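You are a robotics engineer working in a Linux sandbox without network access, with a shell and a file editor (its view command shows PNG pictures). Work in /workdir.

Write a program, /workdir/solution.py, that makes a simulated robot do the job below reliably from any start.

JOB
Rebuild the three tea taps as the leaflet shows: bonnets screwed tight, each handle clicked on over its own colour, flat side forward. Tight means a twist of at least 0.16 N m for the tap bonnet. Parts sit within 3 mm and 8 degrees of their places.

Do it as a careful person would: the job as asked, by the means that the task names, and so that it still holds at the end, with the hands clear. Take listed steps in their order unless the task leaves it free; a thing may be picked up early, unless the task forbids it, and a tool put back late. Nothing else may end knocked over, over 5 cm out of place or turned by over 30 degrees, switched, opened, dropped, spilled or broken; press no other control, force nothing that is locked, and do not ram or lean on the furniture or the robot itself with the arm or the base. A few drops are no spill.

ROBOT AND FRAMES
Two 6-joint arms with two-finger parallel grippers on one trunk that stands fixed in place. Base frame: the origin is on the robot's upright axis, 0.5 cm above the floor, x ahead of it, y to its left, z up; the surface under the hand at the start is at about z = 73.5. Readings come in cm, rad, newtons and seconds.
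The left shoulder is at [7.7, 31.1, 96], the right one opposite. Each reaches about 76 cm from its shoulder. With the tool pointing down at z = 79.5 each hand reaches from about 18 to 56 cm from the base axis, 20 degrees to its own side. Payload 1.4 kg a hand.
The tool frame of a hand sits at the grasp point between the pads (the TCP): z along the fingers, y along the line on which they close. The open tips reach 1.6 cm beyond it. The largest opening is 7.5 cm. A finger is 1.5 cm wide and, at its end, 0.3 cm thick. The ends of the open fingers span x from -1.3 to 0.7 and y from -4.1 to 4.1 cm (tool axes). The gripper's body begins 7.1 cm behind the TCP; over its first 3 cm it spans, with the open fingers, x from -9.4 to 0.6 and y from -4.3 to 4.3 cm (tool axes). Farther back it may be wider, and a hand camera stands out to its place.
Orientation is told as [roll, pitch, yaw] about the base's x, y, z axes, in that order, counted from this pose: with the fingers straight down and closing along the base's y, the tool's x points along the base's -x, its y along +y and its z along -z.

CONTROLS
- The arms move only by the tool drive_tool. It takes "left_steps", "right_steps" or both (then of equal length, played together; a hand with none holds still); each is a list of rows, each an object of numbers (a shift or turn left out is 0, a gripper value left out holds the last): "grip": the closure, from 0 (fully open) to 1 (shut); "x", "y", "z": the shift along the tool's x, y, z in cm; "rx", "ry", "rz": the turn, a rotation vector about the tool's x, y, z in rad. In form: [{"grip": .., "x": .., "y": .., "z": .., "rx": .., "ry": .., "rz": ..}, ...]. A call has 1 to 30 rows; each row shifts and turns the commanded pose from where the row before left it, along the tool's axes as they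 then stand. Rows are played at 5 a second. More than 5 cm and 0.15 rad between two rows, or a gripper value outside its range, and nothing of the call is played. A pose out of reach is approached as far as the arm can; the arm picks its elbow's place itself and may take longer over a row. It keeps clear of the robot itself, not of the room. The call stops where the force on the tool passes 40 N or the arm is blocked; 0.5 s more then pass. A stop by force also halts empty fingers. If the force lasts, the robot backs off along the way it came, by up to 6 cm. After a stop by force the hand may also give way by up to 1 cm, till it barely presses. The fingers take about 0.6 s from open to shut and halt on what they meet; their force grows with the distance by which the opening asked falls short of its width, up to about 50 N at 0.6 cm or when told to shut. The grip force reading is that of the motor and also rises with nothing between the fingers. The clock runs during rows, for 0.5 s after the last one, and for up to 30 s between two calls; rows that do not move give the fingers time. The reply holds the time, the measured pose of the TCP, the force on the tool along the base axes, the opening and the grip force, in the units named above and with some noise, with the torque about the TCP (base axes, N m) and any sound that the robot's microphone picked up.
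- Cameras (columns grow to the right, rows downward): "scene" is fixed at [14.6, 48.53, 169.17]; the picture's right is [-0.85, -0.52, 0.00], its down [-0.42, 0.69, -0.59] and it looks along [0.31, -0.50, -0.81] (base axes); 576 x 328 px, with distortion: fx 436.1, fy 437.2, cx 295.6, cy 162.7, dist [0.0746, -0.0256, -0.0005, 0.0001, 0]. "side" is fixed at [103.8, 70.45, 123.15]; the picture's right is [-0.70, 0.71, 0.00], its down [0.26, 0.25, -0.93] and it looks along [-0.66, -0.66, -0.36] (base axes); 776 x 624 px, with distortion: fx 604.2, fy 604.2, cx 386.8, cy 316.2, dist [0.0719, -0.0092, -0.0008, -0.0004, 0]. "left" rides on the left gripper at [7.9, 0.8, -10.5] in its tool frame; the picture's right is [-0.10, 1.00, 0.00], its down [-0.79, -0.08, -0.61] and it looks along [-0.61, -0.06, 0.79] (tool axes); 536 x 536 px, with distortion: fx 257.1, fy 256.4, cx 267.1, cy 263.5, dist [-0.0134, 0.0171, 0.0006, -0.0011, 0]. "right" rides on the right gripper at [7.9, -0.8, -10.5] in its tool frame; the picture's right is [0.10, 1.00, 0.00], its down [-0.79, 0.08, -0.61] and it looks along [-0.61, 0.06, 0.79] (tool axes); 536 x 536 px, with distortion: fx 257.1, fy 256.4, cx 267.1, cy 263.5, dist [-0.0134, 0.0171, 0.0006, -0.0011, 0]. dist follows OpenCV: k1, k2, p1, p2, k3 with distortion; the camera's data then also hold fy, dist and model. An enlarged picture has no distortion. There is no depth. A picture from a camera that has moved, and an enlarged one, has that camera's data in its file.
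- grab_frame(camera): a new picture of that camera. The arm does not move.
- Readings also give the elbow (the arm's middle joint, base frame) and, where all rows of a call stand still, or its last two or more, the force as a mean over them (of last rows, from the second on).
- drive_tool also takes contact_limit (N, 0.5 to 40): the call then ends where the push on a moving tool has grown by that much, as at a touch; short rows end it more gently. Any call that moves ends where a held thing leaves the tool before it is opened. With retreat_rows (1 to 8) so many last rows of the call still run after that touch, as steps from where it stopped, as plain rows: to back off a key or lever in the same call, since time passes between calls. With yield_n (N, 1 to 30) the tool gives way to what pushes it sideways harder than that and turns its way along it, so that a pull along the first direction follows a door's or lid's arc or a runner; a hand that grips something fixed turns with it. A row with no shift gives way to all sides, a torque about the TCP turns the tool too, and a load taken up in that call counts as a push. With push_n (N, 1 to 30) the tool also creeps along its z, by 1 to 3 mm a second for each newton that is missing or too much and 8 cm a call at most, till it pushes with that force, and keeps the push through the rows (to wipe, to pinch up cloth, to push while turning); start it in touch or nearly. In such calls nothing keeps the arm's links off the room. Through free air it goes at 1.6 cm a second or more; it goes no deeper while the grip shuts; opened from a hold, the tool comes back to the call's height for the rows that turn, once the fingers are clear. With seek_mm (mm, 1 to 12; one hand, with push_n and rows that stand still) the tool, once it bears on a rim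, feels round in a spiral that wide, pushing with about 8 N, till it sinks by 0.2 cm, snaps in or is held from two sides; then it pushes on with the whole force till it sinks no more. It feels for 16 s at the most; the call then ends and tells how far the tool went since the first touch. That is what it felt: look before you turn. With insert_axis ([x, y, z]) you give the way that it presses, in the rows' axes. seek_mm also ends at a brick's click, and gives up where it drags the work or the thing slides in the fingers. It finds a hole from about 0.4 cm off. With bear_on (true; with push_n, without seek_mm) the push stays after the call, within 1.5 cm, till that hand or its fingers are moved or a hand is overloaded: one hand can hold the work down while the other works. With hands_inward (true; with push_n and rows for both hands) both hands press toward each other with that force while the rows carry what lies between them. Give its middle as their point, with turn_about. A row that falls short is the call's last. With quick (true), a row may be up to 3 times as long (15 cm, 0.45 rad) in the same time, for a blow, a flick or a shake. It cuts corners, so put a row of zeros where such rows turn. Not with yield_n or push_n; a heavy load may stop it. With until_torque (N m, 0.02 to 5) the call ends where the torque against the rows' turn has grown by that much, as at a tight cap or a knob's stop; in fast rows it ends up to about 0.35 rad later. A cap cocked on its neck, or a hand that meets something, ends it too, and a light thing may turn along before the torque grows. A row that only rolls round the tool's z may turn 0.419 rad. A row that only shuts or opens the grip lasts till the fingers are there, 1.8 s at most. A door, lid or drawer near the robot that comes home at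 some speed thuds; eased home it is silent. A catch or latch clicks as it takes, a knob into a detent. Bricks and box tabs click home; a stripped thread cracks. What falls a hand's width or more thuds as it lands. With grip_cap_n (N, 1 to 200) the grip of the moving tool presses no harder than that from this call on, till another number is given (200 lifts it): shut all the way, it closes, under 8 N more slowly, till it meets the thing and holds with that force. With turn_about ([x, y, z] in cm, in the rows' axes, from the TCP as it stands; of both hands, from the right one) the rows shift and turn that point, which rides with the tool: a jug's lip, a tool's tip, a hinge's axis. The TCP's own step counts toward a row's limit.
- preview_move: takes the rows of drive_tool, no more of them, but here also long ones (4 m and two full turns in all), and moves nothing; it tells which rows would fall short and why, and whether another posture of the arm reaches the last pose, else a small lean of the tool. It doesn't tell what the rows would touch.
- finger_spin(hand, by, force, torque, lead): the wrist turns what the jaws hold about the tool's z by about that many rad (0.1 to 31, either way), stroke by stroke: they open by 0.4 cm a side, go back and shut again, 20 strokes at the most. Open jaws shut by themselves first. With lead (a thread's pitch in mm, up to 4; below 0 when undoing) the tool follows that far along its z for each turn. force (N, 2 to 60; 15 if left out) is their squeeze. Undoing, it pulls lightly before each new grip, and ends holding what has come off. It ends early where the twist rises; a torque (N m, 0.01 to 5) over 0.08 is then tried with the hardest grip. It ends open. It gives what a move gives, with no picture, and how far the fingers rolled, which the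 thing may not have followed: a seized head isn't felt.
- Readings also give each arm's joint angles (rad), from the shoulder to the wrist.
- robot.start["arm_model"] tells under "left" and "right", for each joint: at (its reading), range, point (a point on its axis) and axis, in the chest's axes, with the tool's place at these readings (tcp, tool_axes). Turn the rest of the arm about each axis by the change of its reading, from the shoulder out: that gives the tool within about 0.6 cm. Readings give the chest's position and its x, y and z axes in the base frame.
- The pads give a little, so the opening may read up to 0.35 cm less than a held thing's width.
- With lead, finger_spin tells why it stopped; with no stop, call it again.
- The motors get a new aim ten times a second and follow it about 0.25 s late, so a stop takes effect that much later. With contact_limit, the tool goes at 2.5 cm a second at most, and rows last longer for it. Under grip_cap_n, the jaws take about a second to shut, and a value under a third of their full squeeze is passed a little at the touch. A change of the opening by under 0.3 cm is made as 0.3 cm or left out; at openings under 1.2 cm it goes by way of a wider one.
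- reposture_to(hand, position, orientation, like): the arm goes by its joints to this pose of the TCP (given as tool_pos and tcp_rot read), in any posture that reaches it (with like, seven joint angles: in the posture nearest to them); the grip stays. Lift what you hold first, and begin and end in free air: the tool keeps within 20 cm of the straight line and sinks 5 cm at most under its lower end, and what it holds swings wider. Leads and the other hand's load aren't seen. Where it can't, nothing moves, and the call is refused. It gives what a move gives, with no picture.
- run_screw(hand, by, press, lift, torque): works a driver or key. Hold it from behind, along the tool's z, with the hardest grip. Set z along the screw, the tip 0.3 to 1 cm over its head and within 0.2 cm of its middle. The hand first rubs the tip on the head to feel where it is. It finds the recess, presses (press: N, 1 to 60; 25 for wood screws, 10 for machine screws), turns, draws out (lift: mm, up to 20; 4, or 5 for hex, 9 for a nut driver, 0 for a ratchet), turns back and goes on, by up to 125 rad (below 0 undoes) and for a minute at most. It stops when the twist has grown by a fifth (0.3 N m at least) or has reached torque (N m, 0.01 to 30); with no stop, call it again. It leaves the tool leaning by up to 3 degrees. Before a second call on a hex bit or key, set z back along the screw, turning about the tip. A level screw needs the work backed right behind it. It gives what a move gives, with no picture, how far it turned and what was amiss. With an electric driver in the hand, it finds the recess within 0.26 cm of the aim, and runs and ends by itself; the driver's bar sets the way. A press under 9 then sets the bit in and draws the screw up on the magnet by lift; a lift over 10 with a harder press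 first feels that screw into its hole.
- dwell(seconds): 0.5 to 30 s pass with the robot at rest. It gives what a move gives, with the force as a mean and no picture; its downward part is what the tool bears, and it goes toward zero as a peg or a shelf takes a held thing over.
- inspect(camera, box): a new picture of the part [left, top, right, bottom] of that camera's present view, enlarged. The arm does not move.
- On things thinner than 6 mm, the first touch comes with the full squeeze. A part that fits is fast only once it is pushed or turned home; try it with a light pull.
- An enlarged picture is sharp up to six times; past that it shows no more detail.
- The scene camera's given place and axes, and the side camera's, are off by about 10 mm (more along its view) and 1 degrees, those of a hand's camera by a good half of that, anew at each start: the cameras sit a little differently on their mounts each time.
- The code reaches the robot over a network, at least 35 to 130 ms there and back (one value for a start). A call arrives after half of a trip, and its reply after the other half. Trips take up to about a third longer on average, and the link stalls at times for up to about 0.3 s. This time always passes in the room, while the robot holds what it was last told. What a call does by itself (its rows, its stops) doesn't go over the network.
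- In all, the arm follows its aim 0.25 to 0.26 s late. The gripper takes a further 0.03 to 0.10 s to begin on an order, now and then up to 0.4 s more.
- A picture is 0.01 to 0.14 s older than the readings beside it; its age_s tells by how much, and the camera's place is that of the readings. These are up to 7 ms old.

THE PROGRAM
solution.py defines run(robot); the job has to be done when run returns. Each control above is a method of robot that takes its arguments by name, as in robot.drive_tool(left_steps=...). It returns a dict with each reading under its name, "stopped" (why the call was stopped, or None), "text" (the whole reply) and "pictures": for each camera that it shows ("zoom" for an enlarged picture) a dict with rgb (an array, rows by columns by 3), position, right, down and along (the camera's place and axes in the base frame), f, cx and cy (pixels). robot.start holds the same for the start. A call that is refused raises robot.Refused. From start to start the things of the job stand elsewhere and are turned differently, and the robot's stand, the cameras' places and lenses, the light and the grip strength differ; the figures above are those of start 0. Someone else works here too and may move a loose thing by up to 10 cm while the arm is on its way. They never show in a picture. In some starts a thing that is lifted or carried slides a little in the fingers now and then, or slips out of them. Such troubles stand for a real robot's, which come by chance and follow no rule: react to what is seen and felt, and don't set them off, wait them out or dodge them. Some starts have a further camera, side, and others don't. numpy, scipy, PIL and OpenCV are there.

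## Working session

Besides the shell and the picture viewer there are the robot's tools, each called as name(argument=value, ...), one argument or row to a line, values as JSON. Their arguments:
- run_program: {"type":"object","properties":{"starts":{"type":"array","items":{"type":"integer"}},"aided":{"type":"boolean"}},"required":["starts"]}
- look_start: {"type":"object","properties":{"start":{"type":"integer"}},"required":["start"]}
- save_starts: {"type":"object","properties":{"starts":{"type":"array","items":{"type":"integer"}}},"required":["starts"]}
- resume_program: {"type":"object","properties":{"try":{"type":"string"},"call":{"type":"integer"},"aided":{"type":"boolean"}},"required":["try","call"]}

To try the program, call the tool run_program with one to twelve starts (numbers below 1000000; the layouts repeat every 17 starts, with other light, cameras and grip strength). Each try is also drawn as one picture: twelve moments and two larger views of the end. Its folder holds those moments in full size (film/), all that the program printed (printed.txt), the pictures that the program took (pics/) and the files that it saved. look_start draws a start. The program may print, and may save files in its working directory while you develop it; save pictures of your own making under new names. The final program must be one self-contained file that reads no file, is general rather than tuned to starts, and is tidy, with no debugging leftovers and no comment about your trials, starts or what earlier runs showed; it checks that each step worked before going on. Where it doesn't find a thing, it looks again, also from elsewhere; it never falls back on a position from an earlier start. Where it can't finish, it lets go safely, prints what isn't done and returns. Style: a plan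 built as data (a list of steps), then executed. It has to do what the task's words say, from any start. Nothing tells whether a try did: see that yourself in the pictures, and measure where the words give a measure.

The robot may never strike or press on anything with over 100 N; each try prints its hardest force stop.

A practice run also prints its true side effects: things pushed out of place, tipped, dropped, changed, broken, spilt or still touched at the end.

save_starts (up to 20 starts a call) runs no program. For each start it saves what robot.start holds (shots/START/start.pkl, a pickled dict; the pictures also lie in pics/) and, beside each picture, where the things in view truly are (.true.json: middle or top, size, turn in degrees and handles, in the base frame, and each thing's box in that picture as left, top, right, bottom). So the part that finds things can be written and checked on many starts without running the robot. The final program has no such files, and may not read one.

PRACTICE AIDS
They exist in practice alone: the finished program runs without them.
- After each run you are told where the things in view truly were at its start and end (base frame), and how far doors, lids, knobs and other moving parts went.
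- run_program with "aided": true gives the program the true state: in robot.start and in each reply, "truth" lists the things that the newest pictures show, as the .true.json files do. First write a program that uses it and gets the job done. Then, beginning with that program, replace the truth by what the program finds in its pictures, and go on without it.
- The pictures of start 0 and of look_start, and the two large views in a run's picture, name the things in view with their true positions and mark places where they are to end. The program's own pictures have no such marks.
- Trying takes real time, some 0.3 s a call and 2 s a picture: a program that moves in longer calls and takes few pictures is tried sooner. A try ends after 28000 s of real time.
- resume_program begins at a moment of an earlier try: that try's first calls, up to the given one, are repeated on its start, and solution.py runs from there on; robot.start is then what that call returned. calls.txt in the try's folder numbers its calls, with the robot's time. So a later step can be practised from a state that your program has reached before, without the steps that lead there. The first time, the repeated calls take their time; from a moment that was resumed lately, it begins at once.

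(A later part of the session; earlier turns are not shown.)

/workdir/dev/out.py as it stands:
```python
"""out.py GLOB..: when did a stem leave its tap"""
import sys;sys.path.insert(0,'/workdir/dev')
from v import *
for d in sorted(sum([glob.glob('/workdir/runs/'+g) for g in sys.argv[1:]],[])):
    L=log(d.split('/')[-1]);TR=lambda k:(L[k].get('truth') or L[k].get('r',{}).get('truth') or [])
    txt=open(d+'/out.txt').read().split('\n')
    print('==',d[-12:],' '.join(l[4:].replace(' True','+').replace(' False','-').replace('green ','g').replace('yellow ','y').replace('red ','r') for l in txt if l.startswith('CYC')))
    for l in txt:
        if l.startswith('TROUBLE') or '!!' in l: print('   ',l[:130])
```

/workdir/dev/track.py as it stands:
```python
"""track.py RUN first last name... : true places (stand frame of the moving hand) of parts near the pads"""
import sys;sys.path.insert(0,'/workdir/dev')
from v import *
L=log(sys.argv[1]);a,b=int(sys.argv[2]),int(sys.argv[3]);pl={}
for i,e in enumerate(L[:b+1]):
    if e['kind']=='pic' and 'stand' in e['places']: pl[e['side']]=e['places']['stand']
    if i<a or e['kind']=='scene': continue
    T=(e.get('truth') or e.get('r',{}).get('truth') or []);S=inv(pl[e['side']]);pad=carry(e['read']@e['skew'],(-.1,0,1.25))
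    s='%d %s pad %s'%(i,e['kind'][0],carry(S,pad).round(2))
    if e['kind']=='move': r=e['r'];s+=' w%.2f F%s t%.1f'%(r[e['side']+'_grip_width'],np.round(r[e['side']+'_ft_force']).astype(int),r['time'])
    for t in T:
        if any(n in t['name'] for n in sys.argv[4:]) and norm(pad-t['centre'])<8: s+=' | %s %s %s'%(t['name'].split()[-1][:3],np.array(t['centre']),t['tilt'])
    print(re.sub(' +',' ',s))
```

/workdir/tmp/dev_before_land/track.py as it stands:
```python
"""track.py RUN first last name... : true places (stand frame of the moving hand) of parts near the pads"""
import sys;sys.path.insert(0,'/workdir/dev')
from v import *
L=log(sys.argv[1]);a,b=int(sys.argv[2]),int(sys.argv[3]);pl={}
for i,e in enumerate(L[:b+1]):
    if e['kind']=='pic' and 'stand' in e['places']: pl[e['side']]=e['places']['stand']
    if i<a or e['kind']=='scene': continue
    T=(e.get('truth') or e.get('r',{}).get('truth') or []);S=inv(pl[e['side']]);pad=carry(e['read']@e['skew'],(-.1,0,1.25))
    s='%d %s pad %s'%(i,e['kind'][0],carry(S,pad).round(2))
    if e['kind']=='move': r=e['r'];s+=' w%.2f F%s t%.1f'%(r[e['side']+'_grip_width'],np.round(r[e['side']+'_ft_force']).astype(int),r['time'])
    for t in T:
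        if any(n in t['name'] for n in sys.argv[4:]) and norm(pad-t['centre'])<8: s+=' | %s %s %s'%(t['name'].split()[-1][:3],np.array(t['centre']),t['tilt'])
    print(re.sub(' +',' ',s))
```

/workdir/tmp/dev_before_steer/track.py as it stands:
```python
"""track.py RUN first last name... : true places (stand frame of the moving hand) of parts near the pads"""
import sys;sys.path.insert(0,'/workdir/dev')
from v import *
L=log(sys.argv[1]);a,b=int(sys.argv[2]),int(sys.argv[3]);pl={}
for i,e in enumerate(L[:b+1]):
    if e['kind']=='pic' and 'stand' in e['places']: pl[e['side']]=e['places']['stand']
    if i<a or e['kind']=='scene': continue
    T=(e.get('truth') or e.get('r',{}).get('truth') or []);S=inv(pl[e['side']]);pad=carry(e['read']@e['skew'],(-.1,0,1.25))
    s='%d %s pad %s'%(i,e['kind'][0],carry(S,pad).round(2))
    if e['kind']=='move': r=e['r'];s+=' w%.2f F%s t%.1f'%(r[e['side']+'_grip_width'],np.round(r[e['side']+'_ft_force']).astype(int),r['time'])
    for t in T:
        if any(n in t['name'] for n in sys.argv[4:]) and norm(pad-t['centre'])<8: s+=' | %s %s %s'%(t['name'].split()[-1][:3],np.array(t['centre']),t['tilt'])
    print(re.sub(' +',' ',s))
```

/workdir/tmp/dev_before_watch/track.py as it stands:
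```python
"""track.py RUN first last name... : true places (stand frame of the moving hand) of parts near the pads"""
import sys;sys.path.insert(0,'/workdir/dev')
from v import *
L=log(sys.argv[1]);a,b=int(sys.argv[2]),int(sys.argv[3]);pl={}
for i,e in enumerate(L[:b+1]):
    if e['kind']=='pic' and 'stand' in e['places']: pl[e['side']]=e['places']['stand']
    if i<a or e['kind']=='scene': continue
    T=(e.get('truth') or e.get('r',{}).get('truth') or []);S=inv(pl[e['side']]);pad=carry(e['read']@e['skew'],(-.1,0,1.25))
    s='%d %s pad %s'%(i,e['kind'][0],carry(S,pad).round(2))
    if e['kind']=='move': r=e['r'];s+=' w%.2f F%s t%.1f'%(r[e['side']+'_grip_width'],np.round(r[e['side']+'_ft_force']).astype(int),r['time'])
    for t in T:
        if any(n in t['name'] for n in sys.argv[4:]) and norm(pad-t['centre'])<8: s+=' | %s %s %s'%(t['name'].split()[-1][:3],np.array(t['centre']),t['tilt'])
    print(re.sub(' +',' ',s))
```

run_program(
  starts=[372,373,374,375,376,377,378,379,380,381,382,383],
  aided=true,
)

```text
start 372: the program ran to its end; ended at 1739 s after 1553 calls; force stops 0; side effects: none; picture: runs/047_start372/film.png
truly, at the start (base frame, cm): rubber seat plug middle [50.6, 37.0, 76.0], turned -117.0 degrees; white stem middle [55.9, 34.2, 76.6], turned -117.0 degrees; steel spring middle [61.3, 31.5, 76.0], turned -117.0 degrees; rubber seat plug middle [48.1, 32.1, 76.0], turned -117.0 degrees; white stem middle [53.4, 29.3, 76.6], turned -117.0 degrees; steel spring middle [58.7, 26.6, 76.0], turned -117.0 degrees; rubber seat plug middle [45.6, 27.2, 76.0], turned -117.0 degrees; white stem middle [50.9, 24.5, 76.6], turned -117.0 degrees; steel spring middle [56.2, 21.7, 76.0], turned -117.0 degrees; tap bonnet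 middle [55.4, -23.4, 76.1], turned -93.0 degrees; red tap handle middle [64.7, -29.3, 77.8], turned -93.0 degrees; tap bonnet middle [55.2, -28.9, 76.1], turned -93.0 degrees; yellow tap handle middle [64.4, -34.8, 77.8], turned -93.0 degrees; tap bonnet middle [55.0, -34.4, 76.1], turned -93.0 degrees; green tap handle middle [64.9, -23.8, 77.8], turned -93.0 degrees; kitchen roll middle [56.7, 49.9, 85.3], turned -86.0 degrees
truly, at the end (base frame, cm): rubber seat plug middle [50.8, -10.1, 81.8], turned 163.0 degrees; white stem middle [49.6, 8.9, 84.4], turned 173.0 degrees; steel spring middle [49.7, 8.9, 84.1], turned -117.0 degrees; rubber seat plug middle [50.2, -0.6, 81.8], turned -156.0 degrees; white stem middle [50.8, -10.1, 84.4], turned -166.0 degrees; steel spring middle [50.8, -10.1, 84.1], turned -166.0 degrees; rubber seat plug middle [49.7, 8.9, 81.8], turned -137.0 degrees; white stem middle [50.3, -0.6, 84.4], turned -145.0 degrees; steel spring middle [50.2, -0.6, 84.1], turned -145.0 degrees; tap bonnet middle [50.8, -10.1, 84.1], turned -83.0 degrees; red tap handle middle [49.7, 8.9, 88.9], turned -86.0 degrees; tap bonnet middle [49.7, 8.9, 84.1], turned -46.0 degrees; yellow tap handle middle [50.3, -0.6, 88.9], turned -87.0 degrees; tap bonnet middle [50.3, -0.6, 84.1], turned -48.0 degrees; green tap handle middle [50.8, -10.1, 88.9], turned -86.0 degrees; kitchen roll middle [56.7, 49.9, 85.3], turned -86.0 degrees

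start 373: the program ran to its end; ended at 1689 s after 1591 calls; force stops 0; side effects: none; picture: runs/047_start373/film.png
truly, at the start (base frame, cm): rubber seat plug middle [49.3, 36.0, 76.5], turned -99.0 degrees; white stem middle [55.2, 35.1, 77.2], turned -99.0 degrees; steel spring middle [61.1, 34.2, 76.5], turned -99.0 degrees; rubber seat plug middle [48.4, 30.6, 76.5], turned -99.0 degrees; white stem middle [54.4, 29.7, 77.2], turned -99.0 degrees; steel spring middle [60.3, 28.8, 76.5], turned -99.0 degrees; rubber seat plug middle [47.6, 25.1, 76.5], turned -99.0 degrees; white stem middle [53.5, 24.2, 77.2], turned -99.0 degrees; steel spring middle [59.5, 23.3, 76.5], turned -99.0 degrees; tap bonnet middle [46.0, -23.0, 76.6], turned -83.0 degrees; red tap handle middle [56.1, -27.3, 78.3], turned -83.0 degrees; tap bonnet middle [46.7, -28.5, 76.6], turned -83.0 degrees; yellow tap handle middle [56.8, -32.8, 78.3], turned -83.0 degrees; tap bonnet middle [47.4, -34.0, 76.6], turned -83.0 degrees; green tap handle middle [55.4, -21.9, 78.3], turned -83.0 degrees; kitchen roll middle [58.3, 50.9, 85.8], turned -87.0 degrees
truly, at the end (base frame, cm): rubber seat plug middle [52.1, -9.0, 82.3], turned -166.0 degrees; white stem middle [52.1, -9.0, 85.0], turned -156.0 degrees; steel spring middle [51.1, 9.9, 84.7], turned -107.0 degrees; rubber seat plug middle [51.6, 0.5, 82.3], turned -138.0 degrees; white stem middle [51.6, 0.5, 85.0], turned -133.0 degrees; steel spring middle [52.2, -9.0, 84.6], turned -147.0 degrees; rubber seat plug middle [51.1, 9.9, 82.4], turned -117.0 degrees; white stem middle [51.1, 9.9, 85.0], turned -119.0 degrees; steel spring middle [51.6, 0.5, 84.6], turned -128.0 degrees; tap bonnet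 middle [52.1, -9.0, 84.7], turned -70.0 degrees; red tap handle middle [51.1, 9.9, 89.4], turned -87.0 degrees; tap bonnet middle [51.6, 0.5, 84.7], turned -86.0 degrees; yellow tap handle middle [51.6, 0.5, 89.4], turned -87.0 degrees; tap bonnet middle [51.1, 9.9, 84.7], turned -47.0 degrees; green tap handle middle [52.1, -9.0, 89.4], turned -86.0 degrees; blue peg board middle [51.6, -27.9, 75.2], turned -83.0 degrees

start 374: the program ran to its end; ended at 1730 s after 1667 calls; force stops 0; side effects: none; picture: runs/047_start374/film.png
truly, at the start (base frame, cm): rubber seat plug middle [45.0, 25.1, 77.1], turned -89.0 degrees; white stem middle [51.0, 25.2, 77.8], turned -89.0 degrees; steel spring middle [57.0, 25.2, 77.1], turned -89.0 degrees; rubber seat plug middle [45.1, 19.6, 77.1], turned -89.0 degrees; white stem middle [51.1, 19.7, 77.8], turned -89.0 degrees; steel spring middle [57.1, 19.7, 77.1], turned -89.0 degrees; rubber seat plug middle [45.1, 14.1, 77.1], turned -89.0 degrees; white stem middle [51.1, 14.2, 77.8], turned -89.0 degrees; steel spring middle [57.1, 14.2, 77.1], turned -89.0 degrees; tap bonnet middle [50.8, -27.1, 77.2], turned -61.0 degrees; red tap handle middle [61.7, -27.3, 78.9], turned -61.0 degrees; tap bonnet middle [53.4, -31.9, 77.2], turned -61.0 degrees; yellow tap handle middle [64.4, -32.1, 78.9], turned -61.0 degrees; tap bonnet middle [56.0, -36.7, 77.2], turned -61.0 degrees; green tap handle middle [59.1, -22.5, 78.9], turned -61.0 degrees; kitchen roll middle [60.6, 46.2, 86.4], turned -91.0 degrees
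truly, at the end (base frame, cm): rubber seat plug middle [50.3, -3.7, 82.9], turned -123.0 degrees; white stem middle [50.3, -3.7, 85.6], turned -119.0 degrees; steel spring middle [50.0, -13.1, 85.3], turned -133.0 degrees; rubber seat plug middle [50.5, 5.9, 82.9], turned -104.0 degrees; white stem middle [50.5, 5.8, 85.6], turned -120.0 degrees; steel spring middle [50.2, -3.6, 85.2], turned -121.0 degrees; rubber seat plug middle [50.1, -13.2, 83.0], turned -123.0 degrees; white stem middle [50.1, -13.1, 85.6], turned -108.0 degrees; steel spring middle [50.4, 5.9, 85.2], turned -109.0 degrees; tap bonnet middle [50.4, 5.8, 85.3], turned -20.0 degrees; red tap handle middle [50.4, 5.8, 90.0], turned -91.0 degrees; tap bonnet middle [50.3, -3.7, 85.3], turned -35.0 degrees; yellow tap handle middle [50.3, -3.7, 90.0], turned -92.0 degrees; tap bonnet middle [50.1, -13.2, 85.3], turned -70.0 degrees; green tap handle middle [50.1, -13.2, 90.0], turned -91.0 degrees; kitchen roll middle [60.6, 46.2, 86.4], turned -91.0 degrees

start 375: the program ran to its end; ended at 1781 s after 1666 calls; force stops 0; side effects: none; picture: runs/047_start375/film.png
truly, at the start (base frame, cm): rubber seat plug middle [46.1, 24.6, 77.1], turned -95.0 degrees; white stem middle [52.1, 24.1, 77.7], turned -95.0 degrees; steel spring middle [58.0, 23.5, 77.1], turned -95.0 degrees; rubber seat plug middle [45.6, 19.2, 77.1], turned -95.0 degrees; white stem middle [51.5, 18.6, 77.7], turned -95.0 degrees; steel spring middle [57.5, 18.0, 77.1], turned -95.0 degrees; rubber seat plug middle [45.0, 13.7, 77.1], turned -95.0 degrees; white stem middle [51.0, 13.1, 77.7], turned -95.0 degrees; steel spring middle [57.0, 12.6, 77.1], turned -95.0 degrees; tap bonnet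 middle [39.4, -31.0, 77.2], turned -115.0 degrees; red tap handle middle [45.7, -40.0, 78.9], turned -115.0 degrees; tap bonnet middle [37.1, -36.0, 77.2], turned -115.0 degrees; yellow tap handle middle [43.3, -45.0, 78.9], turned -115.0 degrees; tap bonnet middle [34.7, -41.0, 77.2], turned -115.0 degrees; green tap handle middle [48.0, -35.0, 78.9], turned -115.0 degrees; blue peg board middle [41.6, -38.1, 75.8], turned -115.0 degrees
truly, at the end (base frame, cm): rubber seat plug middle [50.8, -8.5, 82.9], turned -125.0 degrees; white stem middle [50.8, -8.5, 85.5], turned -137.0 degrees; steel spring middle [52.1, 1.0, 85.2], turned -91.0 degrees; rubber seat plug middle [52.0, 1.0, 82.9], turned -105.0 degrees; white stem middle [52.0, 1.0, 85.5], turned -115.0 degrees; steel spring middle [49.8, -17.9, 85.2], turned -86.0 degrees; rubber seat plug middle [49.7, -17.9, 82.9], turned -134.0 degrees; white stem middle [49.7, -17.9, 85.5], turned -124.0 degrees; steel spring middle [50.9, -8.4, 85.2], turned -118.0 degrees; tap bonnet middle [52.0, 1.0, 85.2], turned -11.0 degrees; red tap handle middle [52.0, 1.0, 90.0], turned -97.0 degrees; tap bonnet middle [50.8, -8.5, 85.2], turned -18.0 degrees; yellow tap handle middle [50.8, -8.5, 90.0], turned -97.0 degrees; tap bonnet middle [49.7, -17.9, 85.2], turned -52.0 degrees; green tap handle middle [49.7, -17.9, 90.0], turned -97.0 degrees; blue peg board middle [41.5, -38.1, 75.8], turned -115.0 degrees

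start 376: the program ran to its end; ended at 1750 s after 1548 calls; force stops 0; side effects: none; picture: runs/047_start376/film.png
truly, at the start (base frame, cm): rubber seat plug middle [45.9, 28.8, 75.5], turned -92.0 degrees; white stem middle [51.9, 28.6, 76.1], turned -92.0 degrees; steel spring middle [57.9, 28.5, 75.5], turned -92.0 degrees; rubber seat plug middle [45.7, 23.3, 75.5], turned -92.0 degrees; white stem middle [51.7, 23.1, 76.1], turned -92.0 degrees; steel spring middle [57.7, 23.0, 75.5], turned -92.0 degrees; rubber seat plug middle [45.6, 17.8, 75.5], turned -92.0 degrees; white stem middle [51.6, 17.6, 76.1], turned -92.0 degrees; steel spring middle [57.6, 17.5, 75.5], turned -92.0 degrees; tap bonnet middle [54.0, -26.2, 75.6], turned -103.0 degrees; red tap handle middle [62.0, -33.7, 77.3], turned -103.0 degrees; tap bonnet middle [52.7, -31.6, 75.6], turned -103.0 degrees; yellow tap handle middle [60.7, -39.1, 77.3], turned -103.0 degrees; tap bonnet middle [51.5, -37.0, 75.6], turned -103.0 degrees; green tap handle middle [63.2, -28.4, 77.3], turned -103.0 degrees; kitchen roll middle [62.7, 43.0, 84.8], turned -93.0 degrees
truly, at the end (base frame, cm): rubber seat plug middle [51.3, 3.0, 81.3], turned -124.0 degrees; white stem middle [50.8, -6.5, 83.9], turned -135.0 degrees; steel spring middle [50.3, -15.9, 83.6], turned -113.0 degrees; rubber seat plug middle [50.9, -6.5, 81.3], turned -124.0 degrees; white stem middle [51.3, 3.0, 84.0], turned -99.0 degrees; steel spring middle [50.8, -6.4, 83.6], turned -123.0 degrees; rubber seat plug middle [50.4, -15.9, 81.3], turned -126.0 degrees; white stem middle [50.4, -16.0, 83.9], turned -122.0 degrees; steel spring middle [51.4, 3.0, 83.6], turned -98.0 degrees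; tap bonnet middle [50.8, -6.5, 83.6], turned -84.0 degrees; red tap handle middle [51.3, 3.0, 88.4], turned -93.0 degrees; tap bonnet middle [51.3, 3.0, 83.6], turned -55.0 degrees; yellow tap handle middle [50.8, -6.5, 88.4], turned -93.0 degrees; tap bonnet middle [50.4, -15.9, 83.6], turned -73.0 degrees; green tap handle middle [50.4, -15.9, 88.4], turned -93.0 degrees; blue drain board middle [51.7, 23.1, 73.9], turned -91.0 degrees

start 377: the program ran to its end; ended at 1972 s after 1599 calls; force stops 0; side effects: none; picture: runs/047_start377/film.png
truly, at the start (base frame, cm): rubber seat plug middle [42.5, 34.7, 77.1], turned -90.0 degrees; white stem middle [48.5, 34.7, 77.7], turned -90.0 degrees; steel spring middle [54.5, 34.7, 77.1], turned -90.0 degrees; rubber seat plug middle [42.5, 29.2, 77.1], turned -90.0 degrees; white stem middle [48.5, 29.2, 77.7], turned -90.0 degrees; steel spring middle [54.5, 29.2, 77.1], turned -90.0 degrees; rubber seat plug middle [42.5, 23.7, 77.1], turned -90.0 degrees; white stem middle [48.5, 23.7, 77.7], turned -90.0 degrees; steel spring middle [54.5, 23.7, 77.1], turned -90.0 degrees; tap bonnet middle [55.1, -22.3, 77.2], turned -52.0 degrees; red tap handle middle [66.0, -20.8, 78.9], turned -52.0 degrees; tap bonnet middle [58.5, -26.6, 77.2], turned -52.0 degrees; yellow tap handle middle [69.3, -25.1, 78.9], turned -52.0 degrees; tap bonnet middle [61.9, -31.0, 77.2], turned -52.0 degrees; green tap handle middle [62.6, -16.5, 78.9], turned -52.0 degrees; kitchen roll middle [53.5, 54.5, 86.4], turned -83.0 degrees
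truly, at the end (base frame, cm): rubber seat plug middle [51.3, -5.7, 82.9], turned -161.0 degrees; white stem middle [51.3, -5.7, 85.5], turned -144.0 degrees; steel spring middle [49.0, 13.1, 85.2], turned -100.0 degrees; rubber seat plug middle [50.1, 3.7, 82.9], turned -123.0 degrees; white stem middle [50.2, 3.7, 85.5], turned -123.0 degrees; steel spring middle [51.3, -5.8, 85.2], turned -134.0 degrees; rubber seat plug middle [49.0, 13.1, 82.9], turned -89.0 degrees; white stem middle [49.0, 13.1, 85.5], turned -101.0 degrees; steel spring middle [50.1, 3.7, 85.2], turned -112.0 degrees; tap bonnet middle [49.0, 13.1, 85.2], turned -3.0 degrees; red tap handle middle [49.0, 13.1, 90.0], turned -83.0 degrees; tap bonnet middle [50.1, 3.7, 85.2], turned -17.0 degrees; yellow tap handle middle [50.1, 3.7, 90.0], turned -84.0 degrees; tap bonnet middle [51.3, -5.7, 85.2], turned -43.0 degrees; green tap handle middle [51.3, -5.7, 90.0], turned -83.0 degrees; blue drain board middle [48.5, 29.2, 75.5], turned -90.0 degrees

start 378: the program ran to its end; ended at 1663 s after 1462 calls; force stops 0; side effects: none; picture: runs/047_start378/film.png
truly, at the start (base frame, cm): rubber seat plug middle [44.4, 37.3, 75.8], turned -79.0 degrees; white stem middle [50.3, 38.4, 76.4], turned -79.0 degrees; steel spring middle [56.2, 39.6, 75.8], turned -79.0 degrees; rubber seat plug middle [45.5, 31.9, 75.8], turned -79.0 degrees; white stem middle [51.3, 33.0, 76.4], turned -79.0 degrees; steel spring middle [57.2, 34.2, 75.8], turned -79.0 degrees; rubber seat plug middle [46.5, 26.5, 75.8], turned -79.0 degrees; white stem middle [52.4, 27.6, 76.4], turned -79.0 degrees; steel spring middle [58.3, 28.8, 75.8], turned -79.0 degrees; tap bonnet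 middle [43.3, -18.2, 75.9], turned -71.0 degrees; red tap handle middle [54.0, -20.3, 77.6], turned -71.0 degrees; tap bonnet middle [45.1, -23.4, 75.9], turned -71.0 degrees; yellow tap handle middle [55.9, -25.5, 77.6], turned -71.0 degrees; tap bonnet middle [46.9, -28.6, 75.9], turned -71.0 degrees; green tap handle middle [52.2, -15.1, 77.6], turned -71.0 degrees; kitchen roll middle [54.7, 55.2, 85.1], turned -83.0 degrees
truly, at the end (base frame, cm): rubber seat plug middle [49.9, 13.9, 81.6], turned -113.0 degrees; white stem middle [49.9, 13.9, 84.2], turned -114.0 degrees; steel spring middle [49.9, 13.9, 83.9], turned -101.0 degrees; rubber seat plug middle [50.9, 4.5, 81.6], turned -113.0 degrees; white stem middle [51.0, 4.5, 84.2], turned -122.0 degrees; steel spring middle [52.1, -5.0, 83.9], turned -133.0 degrees; rubber seat plug middle [52.0, -5.0, 81.6], turned -106.0 degrees; white stem middle [52.0, -5.0, 84.2], turned -125.0 degrees; steel spring middle [50.9, 4.4, 83.9], turned -123.0 degrees; tap bonnet middle [49.9, 13.9, 83.9], turned -41.0 degrees; red tap handle middle [49.9, 13.9, 88.6], turned -84.0 degrees; tap bonnet middle [52.0, -5.0, 83.9], turned -48.0 degrees; yellow tap handle middle [51.0, 4.5, 88.6], turned -84.0 degrees; tap bonnet middle [51.0, 4.5, 83.9], turned 10.0 degrees; green tap handle middle [52.0, -5.0, 88.6], turned -84.0 degrees; blue drain board middle [51.3, 33.0, 74.2], turned -79.0 degrees

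start 379: the program ran to its end; ended at 1557 s after 1483 calls; force stops 0; side effects: none; picture: runs/047_start379/film.png
truly, at the start (base frame, cm): rubber seat plug middle [47.6, 31.9, 77.1], turned -85.0 degrees; white stem middle [53.5, 32.4, 77.8], turned -85.0 degrees; steel spring middle [59.5, 33.0, 77.1], turned -85.0 degrees; rubber seat plug middle [48.1, 26.4, 77.1], turned -85.0 degrees; white stem middle [54.0, 27.0, 77.8], turned -85.0 degrees; steel spring middle [60.0, 27.5, 77.1], turned -85.0 degrees; rubber seat plug middle [48.6, 20.9, 77.1], turned -85.0 degrees; white stem middle [54.6, 21.5, 77.8], turned -85.0 degrees; steel spring middle [60.5, 22.1, 77.1], turned -85.0 degrees; tap bonnet middle [42.3, -24.4, 77.2], turned -100.0 degrees; red tap handle middle [50.7, -31.4, 78.9], turned -100.0 degrees; tap bonnet middle [41.4, -29.8, 77.2], turned -100.0 degrees; yellow tap handle middle [49.8, -36.8, 78.9], turned -100.0 degrees; tap bonnet middle [40.5, -35.2, 77.2], turned -100.0 degrees; green tap handle middle [51.7, -26.0, 78.9], turned -100.0 degrees; kitchen roll middle [55.3, 48.6, 86.4], turned -87.0 degrees
truly, at the end (base frame, cm): rubber seat plug middle [48.3, 7.5, 82.9], turned -117.0 degrees; white stem middle [48.7, -1.9, 85.6], turned -126.0 degrees; steel spring middle [48.2, 7.6, 85.2], turned -108.0 degrees; rubber seat plug middle [48.8, -1.9, 82.9], turned -116.0 degrees; white stem middle [49.4, -11.5, 85.6], turned -126.0 degrees; steel spring middle [49.5, -11.5, 85.2], turned -128.0 degrees; rubber seat plug middle [49.4, -11.4, 82.9], turned -117.0 degrees; white stem middle [48.2, 7.6, 85.6], turned -107.0 degrees; steel spring middle [48.8, -1.9, 85.2], turned -127.0 degrees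; tap bonnet middle [48.2, 7.6, 85.3], turned -92.0 degrees; red tap handle middle [48.2, 7.6, 90.0], turned -86.0 degrees; tap bonnet middle [48.8, -1.9, 85.3], turned -97.0 degrees; yellow tap handle middle [48.8, -1.9, 90.0], turned -87.0 degrees; tap bonnet middle [49.3, -11.4, 85.3], turned -77.0 degrees; green tap handle middle [49.3, -11.4, 90.0], turned -87.0 degrees; blue peg board middle [46.3, -30.6, 75.8], turned -100.0 degrees

start 380: the program ran to its end; ended at 1723 s after 1477 calls; force stops 1, the hardest at 40 N; side effects: none; picture: runs/047_start380/film.png
truly, at the start (base frame, cm): rubber seat plug middle [38.6, 32.7, 77.2], turned -70.0 degrees; white stem middle [44.3, 34.7, 77.8], turned -70.0 degrees; steel spring middle [49.9, 36.7, 77.2], turned -70.0 degrees; rubber seat plug middle [40.4, 27.5, 77.2], turned -70.0 degrees; white stem middle [46.1, 29.5, 77.8], turned -70.0 degrees; steel spring middle [51.7, 31.5, 77.2], turned -70.0 degrees; rubber seat plug middle [42.3, 22.3, 77.2], turned -70.0 degrees; white stem middle [47.9, 24.3, 77.8], turned -70.0 degrees; steel spring middle [53.6, 26.3, 77.2], turned -70.0 degrees; tap bonnet middle [44.8, -21.1, 77.3], turned -93.0 degrees; red tap handle middle [54.0, -27.0, 79.0], turned -93.0 degrees; tap bonnet middle [44.5, -26.6, 77.3], turned -93.0 degrees; yellow tap handle middle [53.8, -32.5, 79.0], turned -93.0 degrees; tap bonnet middle [44.3, -32.1, 77.3], turned -93.0 degrees; green tap handle middle [54.3, -21.5, 79.0], turned -93.0 degrees; kitchen roll middle [55.3, 50.3, 86.5], turned -87.0 degrees
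truly, at the end (base frame, cm): rubber seat plug middle [48.1, 9.4, 83.0], turned -104.0 degrees; white stem middle [48.1, 9.4, 85.6], turned -107.0 degrees; steel spring middle [48.1, 9.4, 85.3], turned -140.0 degrees; rubber seat plug middle [48.6, -0.1, 83.0], turned -97.0 degrees; white stem middle [48.6, -0.1, 85.6], turned -107.0 degrees; steel spring middle [48.5, -0.1, 85.3], turned -108.0 degrees; rubber seat plug middle [49.1, -9.6, 83.0], turned -96.0 degrees; white stem middle [49.1, -9.6, 85.6], turned -108.0 degrees; steel spring middle [49.1, -9.5, 85.3], turned -117.0 degrees; tap bonnet middle [48.1, 9.4, 85.3], turned -86.0 degrees; red tap handle middle [48.1, 9.4, 90.0], turned -87.0 degrees; tap bonnet middle [48.6, -0.1, 85.3], turned -87.0 degrees; yellow tap handle middle [48.6, -0.1, 90.0], turned -86.0 degrees; tap bonnet middle [49.1, -9.6, 85.3], turned -65.0 degrees; green tap handle middle [49.1, -9.6, 90.0], turned -87.0 degrees; blue drain board middle [46.1, 29.5, 75.6], turned -70.0 degrees

start 381: the program ran to its end; ended at 1692 s after 1586 calls; force stops 0; side effects: none; picture: runs/047_start381/film.png
truly, at the start (base frame, cm): rubber seat plug middle [34.0, 33.2, 75.7], turned -86.0 degrees; white stem middle [39.9, 33.7, 76.4], turned -86.0 degrees; steel spring middle [45.9, 34.1, 75.7], turned -86.0 degrees; rubber seat plug middle [34.4, 27.7, 75.7], turned -86.0 degrees; white stem middle [40.3, 28.2, 76.4], turned -86.0 degrees; steel spring middle [46.3, 28.6, 75.7], turned -86.0 degrees; rubber seat plug middle [34.8, 22.2, 75.7], turned -86.0 degrees; white stem middle [40.7, 22.7, 76.4], turned -86.0 degrees; steel spring middle [46.7, 23.1, 75.7], turned -86.0 degrees; tap bonnet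 middle [51.5, -17.7, 75.8], turned -82.0 degrees; red tap handle middle [61.7, -21.8, 77.5], turned -82.0 degrees; tap bonnet middle [52.3, -23.1, 75.8], turned -82.0 degrees; yellow tap handle middle [62.5, -27.2, 77.5], turned -82.0 degrees; tap bonnet middle [53.1, -28.6, 75.8], turned -82.0 degrees; green tap handle middle [60.9, -16.3, 77.5], turned -82.0 degrees; kitchen roll middle [57.8, 52.2, 85.0], turned -85.0 degrees
truly, at the end (base frame, cm): rubber seat plug middle [52.6, 1.6, 81.5], turned 177.0 degrees; white stem middle [51.7, 11.1, 84.2], turned -126.0 degrees; steel spring middle [51.8, 11.0, 83.9], turned -154.0 degrees; rubber seat plug middle [51.7, 11.1, 81.5], turned -115.0 degrees; white stem middle [52.5, 1.6, 84.2], turned -125.0 degrees; steel spring middle [52.5, 1.6, 83.8], turned -114.0 degrees; rubber seat plug middle [53.3, -7.9, 81.6], turned -125.0 degrees; white stem middle [53.4, -7.9, 84.2], turned -69.0 degrees; steel spring middle [53.4, -7.9, 83.9], turned -106.0 degrees; tap bonnet middle [53.3, -7.9, 83.9], turned -63.0 degrees; red tap handle middle [51.7, 11.1, 88.6], turned -85.0 degrees; tap bonnet middle [52.5, 1.6, 83.9], turned -85.0 degrees; yellow tap handle middle [52.5, 1.6, 88.6], turned -86.0 degrees; tap bonnet middle [51.7, 11.1, 83.9], turned -48.0 degrees; green tap handle middle [53.3, -7.9, 88.6], turned -85.0 degrees; blue drain board middle [40.3, 28.2, 74.1], turned -86.0 degrees

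start 382: the program ran to its end; ended at 1743 s after 1629 calls; force stops 0; side effects: none; picture: runs/047_start382/film.png
truly, at the start (base frame, cm): rubber seat plug middle [41.1, 36.1, 76.8], turned -106.0 degrees; white stem middle [46.8, 34.4, 77.5], turned -106.0 degrees; steel spring middle [52.6, 32.7, 76.8], turned -106.0 degrees; rubber seat plug middle [39.5, 30.8, 76.8], turned -106.0 degrees; white stem middle [45.3, 29.1, 77.5], turned -106.0 degrees; steel spring middle [51.0, 27.4, 76.8], turned -106.0 degrees; rubber seat plug middle [38.0, 25.5, 76.8], turned -106.0 degrees; white stem middle [43.7, 23.8, 77.5], turned -106.0 degrees; steel spring middle [49.5, 22.1, 76.8], turned -106.0 degrees; tap bonnet middle [55.1, -19.9, 76.9], turned -79.0 degrees; red tap handle middle [65.5, -23.4, 78.6], turned -79.0 degrees; tap bonnet middle [56.2, -25.3, 76.9], turned -79.0 degrees; yellow tap handle middle [66.6, -28.8, 78.6], turned -79.0 degrees; tap bonnet middle [57.3, -30.7, 76.9], turned -79.0 degrees; green tap handle middle [64.4, -18.0, 78.6], turned -79.0 degrees; blue drain board middle [45.3, 29.1, 75.2], turned -106.0 degrees
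truly, at the end (base frame, cm): rubber seat plug middle [48.9, -1.2, 82.7], turned -176.0 degrees; white stem middle [49.5, -10.7, 85.3], turned 178.0 degrees; steel spring middle [48.3, 8.3, 84.9], turned -158.0 degrees; rubber seat plug middle [48.3, 8.3, 82.6], turned -135.0 degrees; white stem middle [48.9, -1.2, 85.3], turned -156.0 degrees; steel spring middle [49.5, -10.7, 85.0], turned -157.0 degrees; rubber seat plug middle [49.5, -10.7, 82.6], turned -136.0 degrees; white stem middle [48.2, 8.3, 85.3], turned -124.0 degrees; steel spring middle [48.9, -1.3, 85.0], turned -136.0 degrees; tap bonnet middle [49.5, -10.7, 85.0], turned -83.0 degrees; red tap handle middle [48.3, 8.3, 89.7], turned -87.0 degrees; tap bonnet middle [48.3, 8.3, 85.0], turned -36.0 degrees; yellow tap handle middle [48.9, -1.2, 89.7], turned -87.0 degrees; tap bonnet middle [48.9, -1.2, 85.0], turned -36.0 degrees; green tap handle middle [49.5, -10.7, 89.7], turned -86.0 degrees; blue drain board middle [45.3, 29.1, 75.2], turned -106.0 degrees

start 383: the program ran to its end; ended at 2274 s after 1797 calls; force stops 0; side effects: none; picture: runs/047_start383/film.png
truly, at the start (base frame, cm): rubber seat plug middle [39.2, 31.5, 75.9], turned -89.0 degrees; white stem middle [45.2, 31.6, 76.5], turned -89.0 degrees; steel spring middle [51.2, 31.8, 75.9], turned -89.0 degrees; rubber seat plug middle [39.3, 26.0, 75.9], turned -89.0 degrees; white stem middle [45.3, 26.1, 76.5], turned -89.0 degrees; steel spring middle [51.3, 26.3, 75.9], turned -89.0 degrees; rubber seat plug middle [39.4, 20.5, 75.9], turned -89.0 degrees; white stem middle [45.4, 20.6, 76.5], turned -89.0 degrees; steel spring middle [51.4, 20.8, 75.9], turned -89.0 degrees; tap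 bonnet middle [53.0, -23.0, 76.0], turned -96.0 degrees; red tap handle middle [61.8, -29.5, 77.7], turned -96.0 degrees; tap bonnet middle [52.4, -28.5, 76.0], turned -96.0 degrees; yellow tap handle middle [61.3, -34.9, 77.7], turned -96.0 degrees; tap bonnet middle [51.8, -33.9, 76.0], turned -96.0 degrees; green tap handle middle [62.4, -24.0, 77.7], turned -96.0 degrees; kitchen roll middle [57.8, 49.1, 85.2], turned -88.0 degrees
truly, at the end (base frame, cm): rubber seat plug middle [49.9, 8.2, 81.7], turned -118.0 degrees; white stem middle [49.9, 8.2, 84.4], turned -19.0 degrees; steel spring middle [52.2, 0.7, 75.0], turned 121.0 degrees; rubber seat plug middle [50.2, -1.2, 81.7], turned -88.0 degrees; white stem middle [50.3, -1.3, 84.3], turned -119.0 degrees; steel spring middle [50.2, -1.3, 84.0], turned -128.0 degrees; rubber seat plug middle [50.6, -10.7, 81.7], turned -119.0 degrees; white stem middle [50.7, -10.8, 84.3], turned -99.0 degrees; steel spring middle [50.7, -10.8, 84.0], turned -118.0 degrees; tap bonnet middle [50.3, -1.3, 84.0], turned -88.0 degrees; red tap handle middle [61.7, -29.5, 77.7], turned -96.0 degrees; tap bonnet middle [50.6, -10.8, 84.0], turned -108.0 degrees; yellow tap handle middle [50.3, -1.3, 88.8], turned -88.0 degrees; tap bonnet middle [51.7, -33.9, 76.0], turned -96.0 degrees; green tap handle middle [50.6, -10.8, 88.8], turned -88.0 degrees; blue drain board middle [45.3, 26.1, 74.3], turned -89.0 degrees
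Giving up on a step: no spring for the red tap is to be found
Not done: fit red spring
Not done: fit red bonnet
Not done: tighten red bonnet
Not done: fit red handle
Not done: click red handle
```

```bash
cd /workdir; export OMP_NUM_THREADS=1; python3 dev/build.py final; cp solution.py tmp/final_047.py; python3 dev/out.py '047*'; python3 dev/rel3.py '047*' | head -12; python3 dev/rec.py '047_start383' 150 | head -40
```

```text
== 047_start372 
       !! 1383 1559.70 None snap
       !! 1460 1642.30 None snap
       !! 1532 1715.00 None snap
== 047_start373 
       !! 1421 1524.50 None snap
       !! 1496 1599.50 None snap
       !! 1570 1666.70 None snap
== 047_start374 
       !! 1483 1556.40 None snap
       !! 1562 1635.00 None snap
       !! 1646 1708.60 None snap
== 047_start375 
    TROUBLE 449 the fingers missed the spring
    TROUBLE 466 the spring is not where it was
       !! 1486 1611.70 None snap
       !! 1573 1693.90 None snap
       !! 1645 1759.80 None snap
== 047_start376 
       !! 1383 1582.20 None snap
       !! 1457 1658.30 None snap
       !! 1527 1726.70 None snap
== 047_start377 
       !! 1113 1348.30 stopped in row 7 (right hand): the held thing left the tool; the commanded pose is now the measured one None
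    TROUBLE 1114 the bonnet slipped out of the fingers
       !! 1417 1762.10 None snap
       !! 1498 1859.30 None snap
       !! 1578 1947.90 None snap
== 047_start378 
       !! 1293 1477.60 None snap
       !! 1374 1567.20 None snap
       !! 1441 1639.50 None snap
== 047_start379 
       !! 1322 1401.90 None snap
       !! 1396 1475.40 None snap
       !! 1462 1536.20 None snap
== 047_start380 
       !! 440 466.10 stopped in row 1 (left hand): the force on the tool passed its limit at 40 N (the readings are from after the sto
    TROUBLE 502 the spring is not where it was
       !! 1316 1564.10 None snap
       !! 1392 1640.60 None snap
       !! 1456 1700.70 None snap
== 047_start381 
       !! 1415 1527.40 None snap
       !! 1499 1608.70 None snap
       !! 1565 1668.90 None snap
== 047_start382 
    TROUBLE 566 the spring is not where it was
       !! 1459 1570.80 None snap
       !! 1538 1651.80 None snap
       !! 1608 1720.00 None snap
== 047_start383 
       !! 690 664.20 None thud, thud
    TROUBLE 694 a part did not stay in the red tap
    TROUBLE 1176 no spring for the red tap is to be found
    TROUBLE 1182 no spring for the red tap is to be found
    TROUBLE 1188 no spring for the red tap is to be found
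    TROUBLE 1194 no spring for the red tap is to be found
    TROUBLE 1200 no spring for the red tap is to be found
       !! 1700 2183.10 None snap
       !! 1776 2252.80 None snap
36 1
tt
   0.00 n  29 fling  1  yaw>=3 0.03  >=8 0.03
   1.00 n   4 fling  0  yaw>=3 0.00  >=8 0.00
   2.00 n   2 fling  0  yaw>=3 0.00  >=8 0.00
   4.00 n   1 fling  0  yaw>=3 0.00  >=8 0.00
gap
  -0.10 n  14 fling  0  yaw>=3 0.00  >=8 0.00
  -0.00 n  17 fling  1  yaw>=3 0.06  >=8 0.06
   0.10 n   2 fling  0  yaw>=3 0.00  >=8 0.00
drop
  -0.10 n   7 fling  0  yaw>=3 0.00  >=8 0.00
== 383
601 fit spring r: thud690 <694 a part did not stay> ?ste [1@708 .63 101°] l3/63/1.5 ?spr [3@767 .48 86°] [20@868 .45 88°] <1176 no spring for to be fo
```

```bash
cd /workdir; export OMP_NUM_THREADS=1; python3 dev/track.py 047_start383 655 692 stem spring | cut -c1-125; grep -E "ease|SWAY|STEP .*spring|examine .*spring (left|right)" runs/047_start383/out.txt | cut -c1-170 | awk '/spring red attempt 0/{p=1} p' | head -20;  python3 dev/track.py 047_start380 434 446 stem spring plug | cut -c1-150
```

```text
655 p pad [ 0.13 9.48 12.13] | ste [49.9 8.3 84.3] 0 | spr [50. 8.3 85.3] 1
656 m pad [-0.02 9.52 11.86] w1.45 F[0 0 1] t636.4 | ste [49.9 8.3 84.3] 0 | spr [49.9 8.4 85.1] 1
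657 m pad [-0.08 9.56 11.4 ] w1.45 F[-1 1 0] t637.1 | ste [49.9 8.3 84.3] 0 | spr [49.8 8.4 84.6] 1
658 m pad [-0.08 9.54 11.25] w1.45 F[0 0 1] t637.9 | ste [49.9 8.3 84.3] 0 | spr [49.8 8.4 84.4] 1
659 m pad [-0.08 9.55 11.07] w1.45 F[0 0 0] t638.6 | ste [49.9 8.3 84.3] 0 | spr [49.8 8.4 84.3] 1
660 m pad [-0.03 9.51 10.82] w1.45 F[0 1 0] t639.4 | ste [49.9 8.3 84.3] 0 | spr [49.9 8.4 84. ] 1
661 m pad [-0.01 9.37 10.82] w1.45 F[0 0 1] t640.1 | ste [49.9 8.3 84.3] 0 | spr [49.9 8.2 84. ] 1
662 m pad [ 0.02 9.35 10.8 ] w1.45 F[-2 0 2] t641.0 | ste [49.9 8.3 84.3] 0 | spr [49.9 8.2 84. ] 1
663 p pad [ 0.06 9.4 10.96] | ste [49.9 8.3 84.3] 0 | spr [49.9 8.2 84. ] 1
664 m pad [-0.18 9.49 12.4 ] w1.45 F[0 0 1] t643.0 | ste [49.8 8.3 84.4] 1 | spr [49.7 8.3 85.4] 1
665 m pad [-0.02 9.41 12.26] w1.45 F[0 0 0] t644.1 | ste [49.8 8.3 84.3] 0 | spr [49.9 8.2 85.3] 1
666 p pad [-0.02 9.41 12.26] | ste [49.8 8.3 84.3] 0 | spr [49.9 8.2 85.3] 1
667 m pad [-0.06 9.44 11.73] w1.45 F[0 0 1] t645.4 | ste [49.8 8.3 84.3] 0 | spr [49.8 8.2 84.7] 1
668 m pad [ 0.01 9.4 11.52] w1.45 F[-1 0 2] t646.1 | ste [49.8 8.3 84.3] 0 | spr [49.9 8.2 84.6] 1
669 m pad [-0.05 9.55 11.31] w1.45 F[ 0 -1 1] t646.9 | ste [49.8 8.3 84.3] 0 | spr [49.8 8.3 84.3] 1
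670 m pad [ 0.04 9.64 11.18] w1.45 F[0 0 0] t648.1 | ste [49.9 8.3 84.3] 0 | spr [49.9 8.4 84.2] 1
671 m pad [ 0.05 9.64 11.18] w1.45 F[0 0 0] t648.9 | ste [49.9 8.3 84.3] 0 | spr [49.9 8.4 84.2] 1
672 m pad [ 0.03 9.65 11.09] w1.45 F[-1 1 1] t649.6 | ste [49.9 8.3 84.3] 0 | spr [49.9 8.4 84.1] 1
673 m pad [ 0.08 9.63 11. ] w1.45 F[0 0 0] t650.4 | ste [49.9 8.3 84.3] 0 | spr [50. 8.4 84. ] 1
674 p pad [ 0.07 9.62 10.87] | ste [49.9 8.3 84.3] 0 | spr [50. 8.4 84. ] 1
675 m pad [-0.1 9.58 12.29] w1.45 F[ 0 0 -2] t653.8 | ste [49.9 8.3 84.3] 0 | spr [49.8 8.3 85.3] 0
676 m pad [ 0.03 9.49 12.02] w1.45 F[ 1 -1 1] t654.6 | ste [49.9 8.3 84.3] 0 | spr [49.9 8.3 85.1] 0
677 p pad [ 0.03 9.49 12.02] | ste [49.9 8.3 84.3] 0 | spr [49.8 8.3 85.1] 0
678 m pad [-0.03 9.52 11.9 ] w1.45 F[ 1 -1 1] t655.9 | ste [49.9 8.3 84.3] 0 | spr [49.9 8.3 85. ] 0
679 m pad [-0.04 9.52 11.66] w1.45 F[0 0 1] t656.6 | ste [49.9 8.3 84.3] 0 | spr [49.8 8.3 84.8] 0
680 m pad [-0.04 9.5 11.33] w1.45 F[-1 1 1] t657.4 | ste [49.9 8.3 84.3] 0 | spr [49.9 8.3 84.5] 0
681 m pad [-0.04 9.5 11.23] w1.45 F[ 1 -1 1] t658.1 | ste [49.9 8.3 84.3] 0 | spr [49.8 8.3 84.4] 0
682 m pad [-0.03 9.5 10.98] w1.45 F[0 0 2] t658.9 | ste [49.9 8.3 84.3] 0 | spr [49.8 8.3 84.1] 0
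683 m pad [-0.01 9.46 10.95] w1.45 F[0 0 0] t659.6 | ste [49.9 8.3 84.3] 0 | spr [49.9 8.2 84.1] 0
684 m pad [-0.03 9.46 10.88] w1.45 F[-1 0 1] t660.4 | ste [49.9 8.3 84.3] 0 | spr [49.9 8.2 84. ] 0
685 m pad [-0.03 9.46 10.88] w1.45 F[0 0 0] t661.2 | ste [49.9 8.3 84.3] 0 | spr [49.9 8.2 84. ] 0
686 m pad [ 0.01 9.45 10.86] w1.45 F[0 0 1] t661.9 | ste [49.9 8.3 84.3] 0 | spr [49.9 8.2 84. ] 1
687 p pad [ 0.05 9.44 10.9 ] | ste [49.9 8.3 84.3] 0 | spr [49.9 8.2 84. ] 1
688 p pad [ 0.05 9.44 10.9 ] | ste [49.9 8.3 84.3] 0 | spr [49.9 8.2 84. ] 1
689 p pad [ 0.05 9.44 10.9 ] | ste [49.9 8.3 84.3] 0 | spr [49.9 8.2 84. ] 1
690 m pad [-0.05 9.22 10.74] w2.93 F[-1 0 0] t664.2
691 m pad [-0.08 9.23 14.17] w2.93 F[-1 0 -1] t665.9
692 p pad [-0.12 9.27 14.13]
STEP 12 call 601 fit spring red attempt 0
   examine 623 spring left 0.53 309 moved [-0.06  0.05  0.07] [-0.13 -0.21 -0.01] alt 0 TRUE [49.7, 8.3, 90.8] tilt 0 yaw -119.0 d [ 0.1 -0.3  0.3]
   examine 630 spring left 0.48 313 moved [ 0.   -0.01 -0.01] [ 0.29  0.38 -0.04] alt 0 TRUE [49.9, 8.2, 88.7] tilt 0 yaw -119.0 d [ 0.1 -0.3  0.2]
   examine 646 spring left 0.43 278 moved [0.01 0.01 0.01] [ 0.   -0.51  0.06] alt 0 TRUE [49.8, 8.3, 84.9] tilt 0 yaw -119.0 d [ 0.2 -0.3  0.2]
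      ease -0.08 [-0.09 -0.02 -0.06] 0.07 -0.50
   examine 652 spring left 0.43 207 moved [ 0.01 -0.01 -0.  ] [-1.15 -0.7  -0.12] alt 0 TRUE [49.8, 8.3, 84.0] tilt 0 yaw -118.0 d [ 0.2 -0.4  0.3]
      ease -0.08 [ 0.08 -0.1   0.03] 0.29 2.40
   examine 663 spring left 0.43 105 moved [-0.01  0.01 -0.01] [ 0.3   0.2  -0.04] alt 0 TRUE [49.9, 8.2, 84.0] tilt 1 yaw -118.0 d [ 0.2 -0.4  0.2]
      ease -0.08 [ 0.08  0.13 -0.07] 0.10 -0.40
   examine 674 spring left 0.41 209 moved [-0.03  0.    0.01] [ 0.86  0.42 -0.1 ] alt 0 TRUE [50.0, 8.4, 84.0] tilt 1 yaw -118.0 d [ 0.  -0.4  0.2]
      ease -0.08 [ 0.04 -0.06 -0.03] 0.15 1.10
   examine 687 spring left 0.46 128 moved [0.03 0.   0.  ] [-1.17 -1.52  0.1 ] alt 0 TRUE [49.9, 8.2, 84.0] tilt 1 yaw -118.0 d [ 0.1 -0.3  0.2]
      SWAY 688 [-0.01  0.   -0.04] 0.35 TRUE [49.9, 8.3, 84.3] tilt 0 yaw -117.0 d [ 0.1 -0.4  0.2]
STEP 12 call 695 fit spring red attempt 1
STEP 12 call 1177 fit spring red attempt 2
STEP 12 call 1183 fit spring red attempt 3
STEP 12 call 1189 fit spring red attempt 4
STEP 12 call 1195 fit spring red attempt 5
434 p pad [ 0.07 -9.51 11.99] | plu [49.1 -9.6 83. ] 0 | ste [49.1 -9.5 85.6] 0 | spr [49.1 -9.4 86.4] 0
435 p pad [ 0.07 -9.51 11.99] | plu [49.1 -9.6 83. ] 0 | ste [49.1 -9.5 85.6] 0 | spr [49.1 -9.4 86.4] 0
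436 m pad [ 0.03 -9.49 11.64] w1.44 F[-2 2 -1] t462.7 | plu [49.1 -9.6 83. ] 0 | ste [49.1 -9.5 85.6] 0 | spr [49. -9.4 86. ] 0
437 m pad [ 0.09 -9.56 11.26] w1.44 F[-3 1 0] t463.4 | plu [49.1 -9.6 83. ] 0 | ste [49.1 -9.5 85.6] 0 | spr [49.1 -9.5 85.6] 0
438 m pad [ 0.14 -9.61 11.17] w1.44 F[-2 2 0] t464.2 | plu [49.1 -9.6 83. ] 0 | ste [49.1 -9.5 85.6] 0 | spr [49.2 -9.5 85.5] 0
439 m pad [ 0.35 -9.81 11.32] w1.44 F[-1 0 0] t465.0 | plu [49.1 -9.6 83. ] 0 | ste [49.4 -9.7 85.7] 7 | spr [49.4 -9.7 85.7] 0
440 m pad [ 0.42 -10.1 11.58] w1.40 F[-1 0 3] t466.1 | plu [49.1 -9.6 83. ] 0 | ste [49.1 -9.6 85.6] 2 | spr [49. -9.7 85.3] 2
441 m pad [ 0.41 -10.09 11.58] w1.40 F[0 0 1] t467.7 | plu [49.1 -9.6 83. ] 0 | ste [49.1 -9.6 85.6] 2 | spr [49. -9.7 85.3] 2
442 p pad [ 0.43 -10.04 11.65] | plu [49.1 -9.6 83. ] 0 | ste [49.1 -9.6 85.6] 2 | spr [49. -9.7 85.3] 2
443 m pad [ 0.1 -9.58 12.61] w1.40 F[-1 2 0] t471.0 | plu [49.1 -9.6 83. ] 0 | ste [48.9 -9.3 85.7] 11 | spr [48.8 -9.2 86.3] 5
444 m pad [ 0.08 -9.63 12.64] w1.40 F[ 2 -2 -1] t471.8 | plu [49.1 -9.6 83. ] 0 | ste [48.9 -9.3 85.7] 10 | spr [48.8 -9.2 86.3] 5
445 p pad [ 0.08 -9.63 12.64] | plu [49.1 -9.6 83. ] 0 | ste [48.9 -9.3 85.7] 10 | spr [48.8 -9.2 86.3] 5
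446 m pad [ 0.08 -9.61 12.61] w1.40 F[0 1 0] t473.1 | plu [49.1 -9.6 83. ] 0 | ste [48.9 -9.3 85.7] 10 | spr [48.8 -9.2 86.3] 5
```

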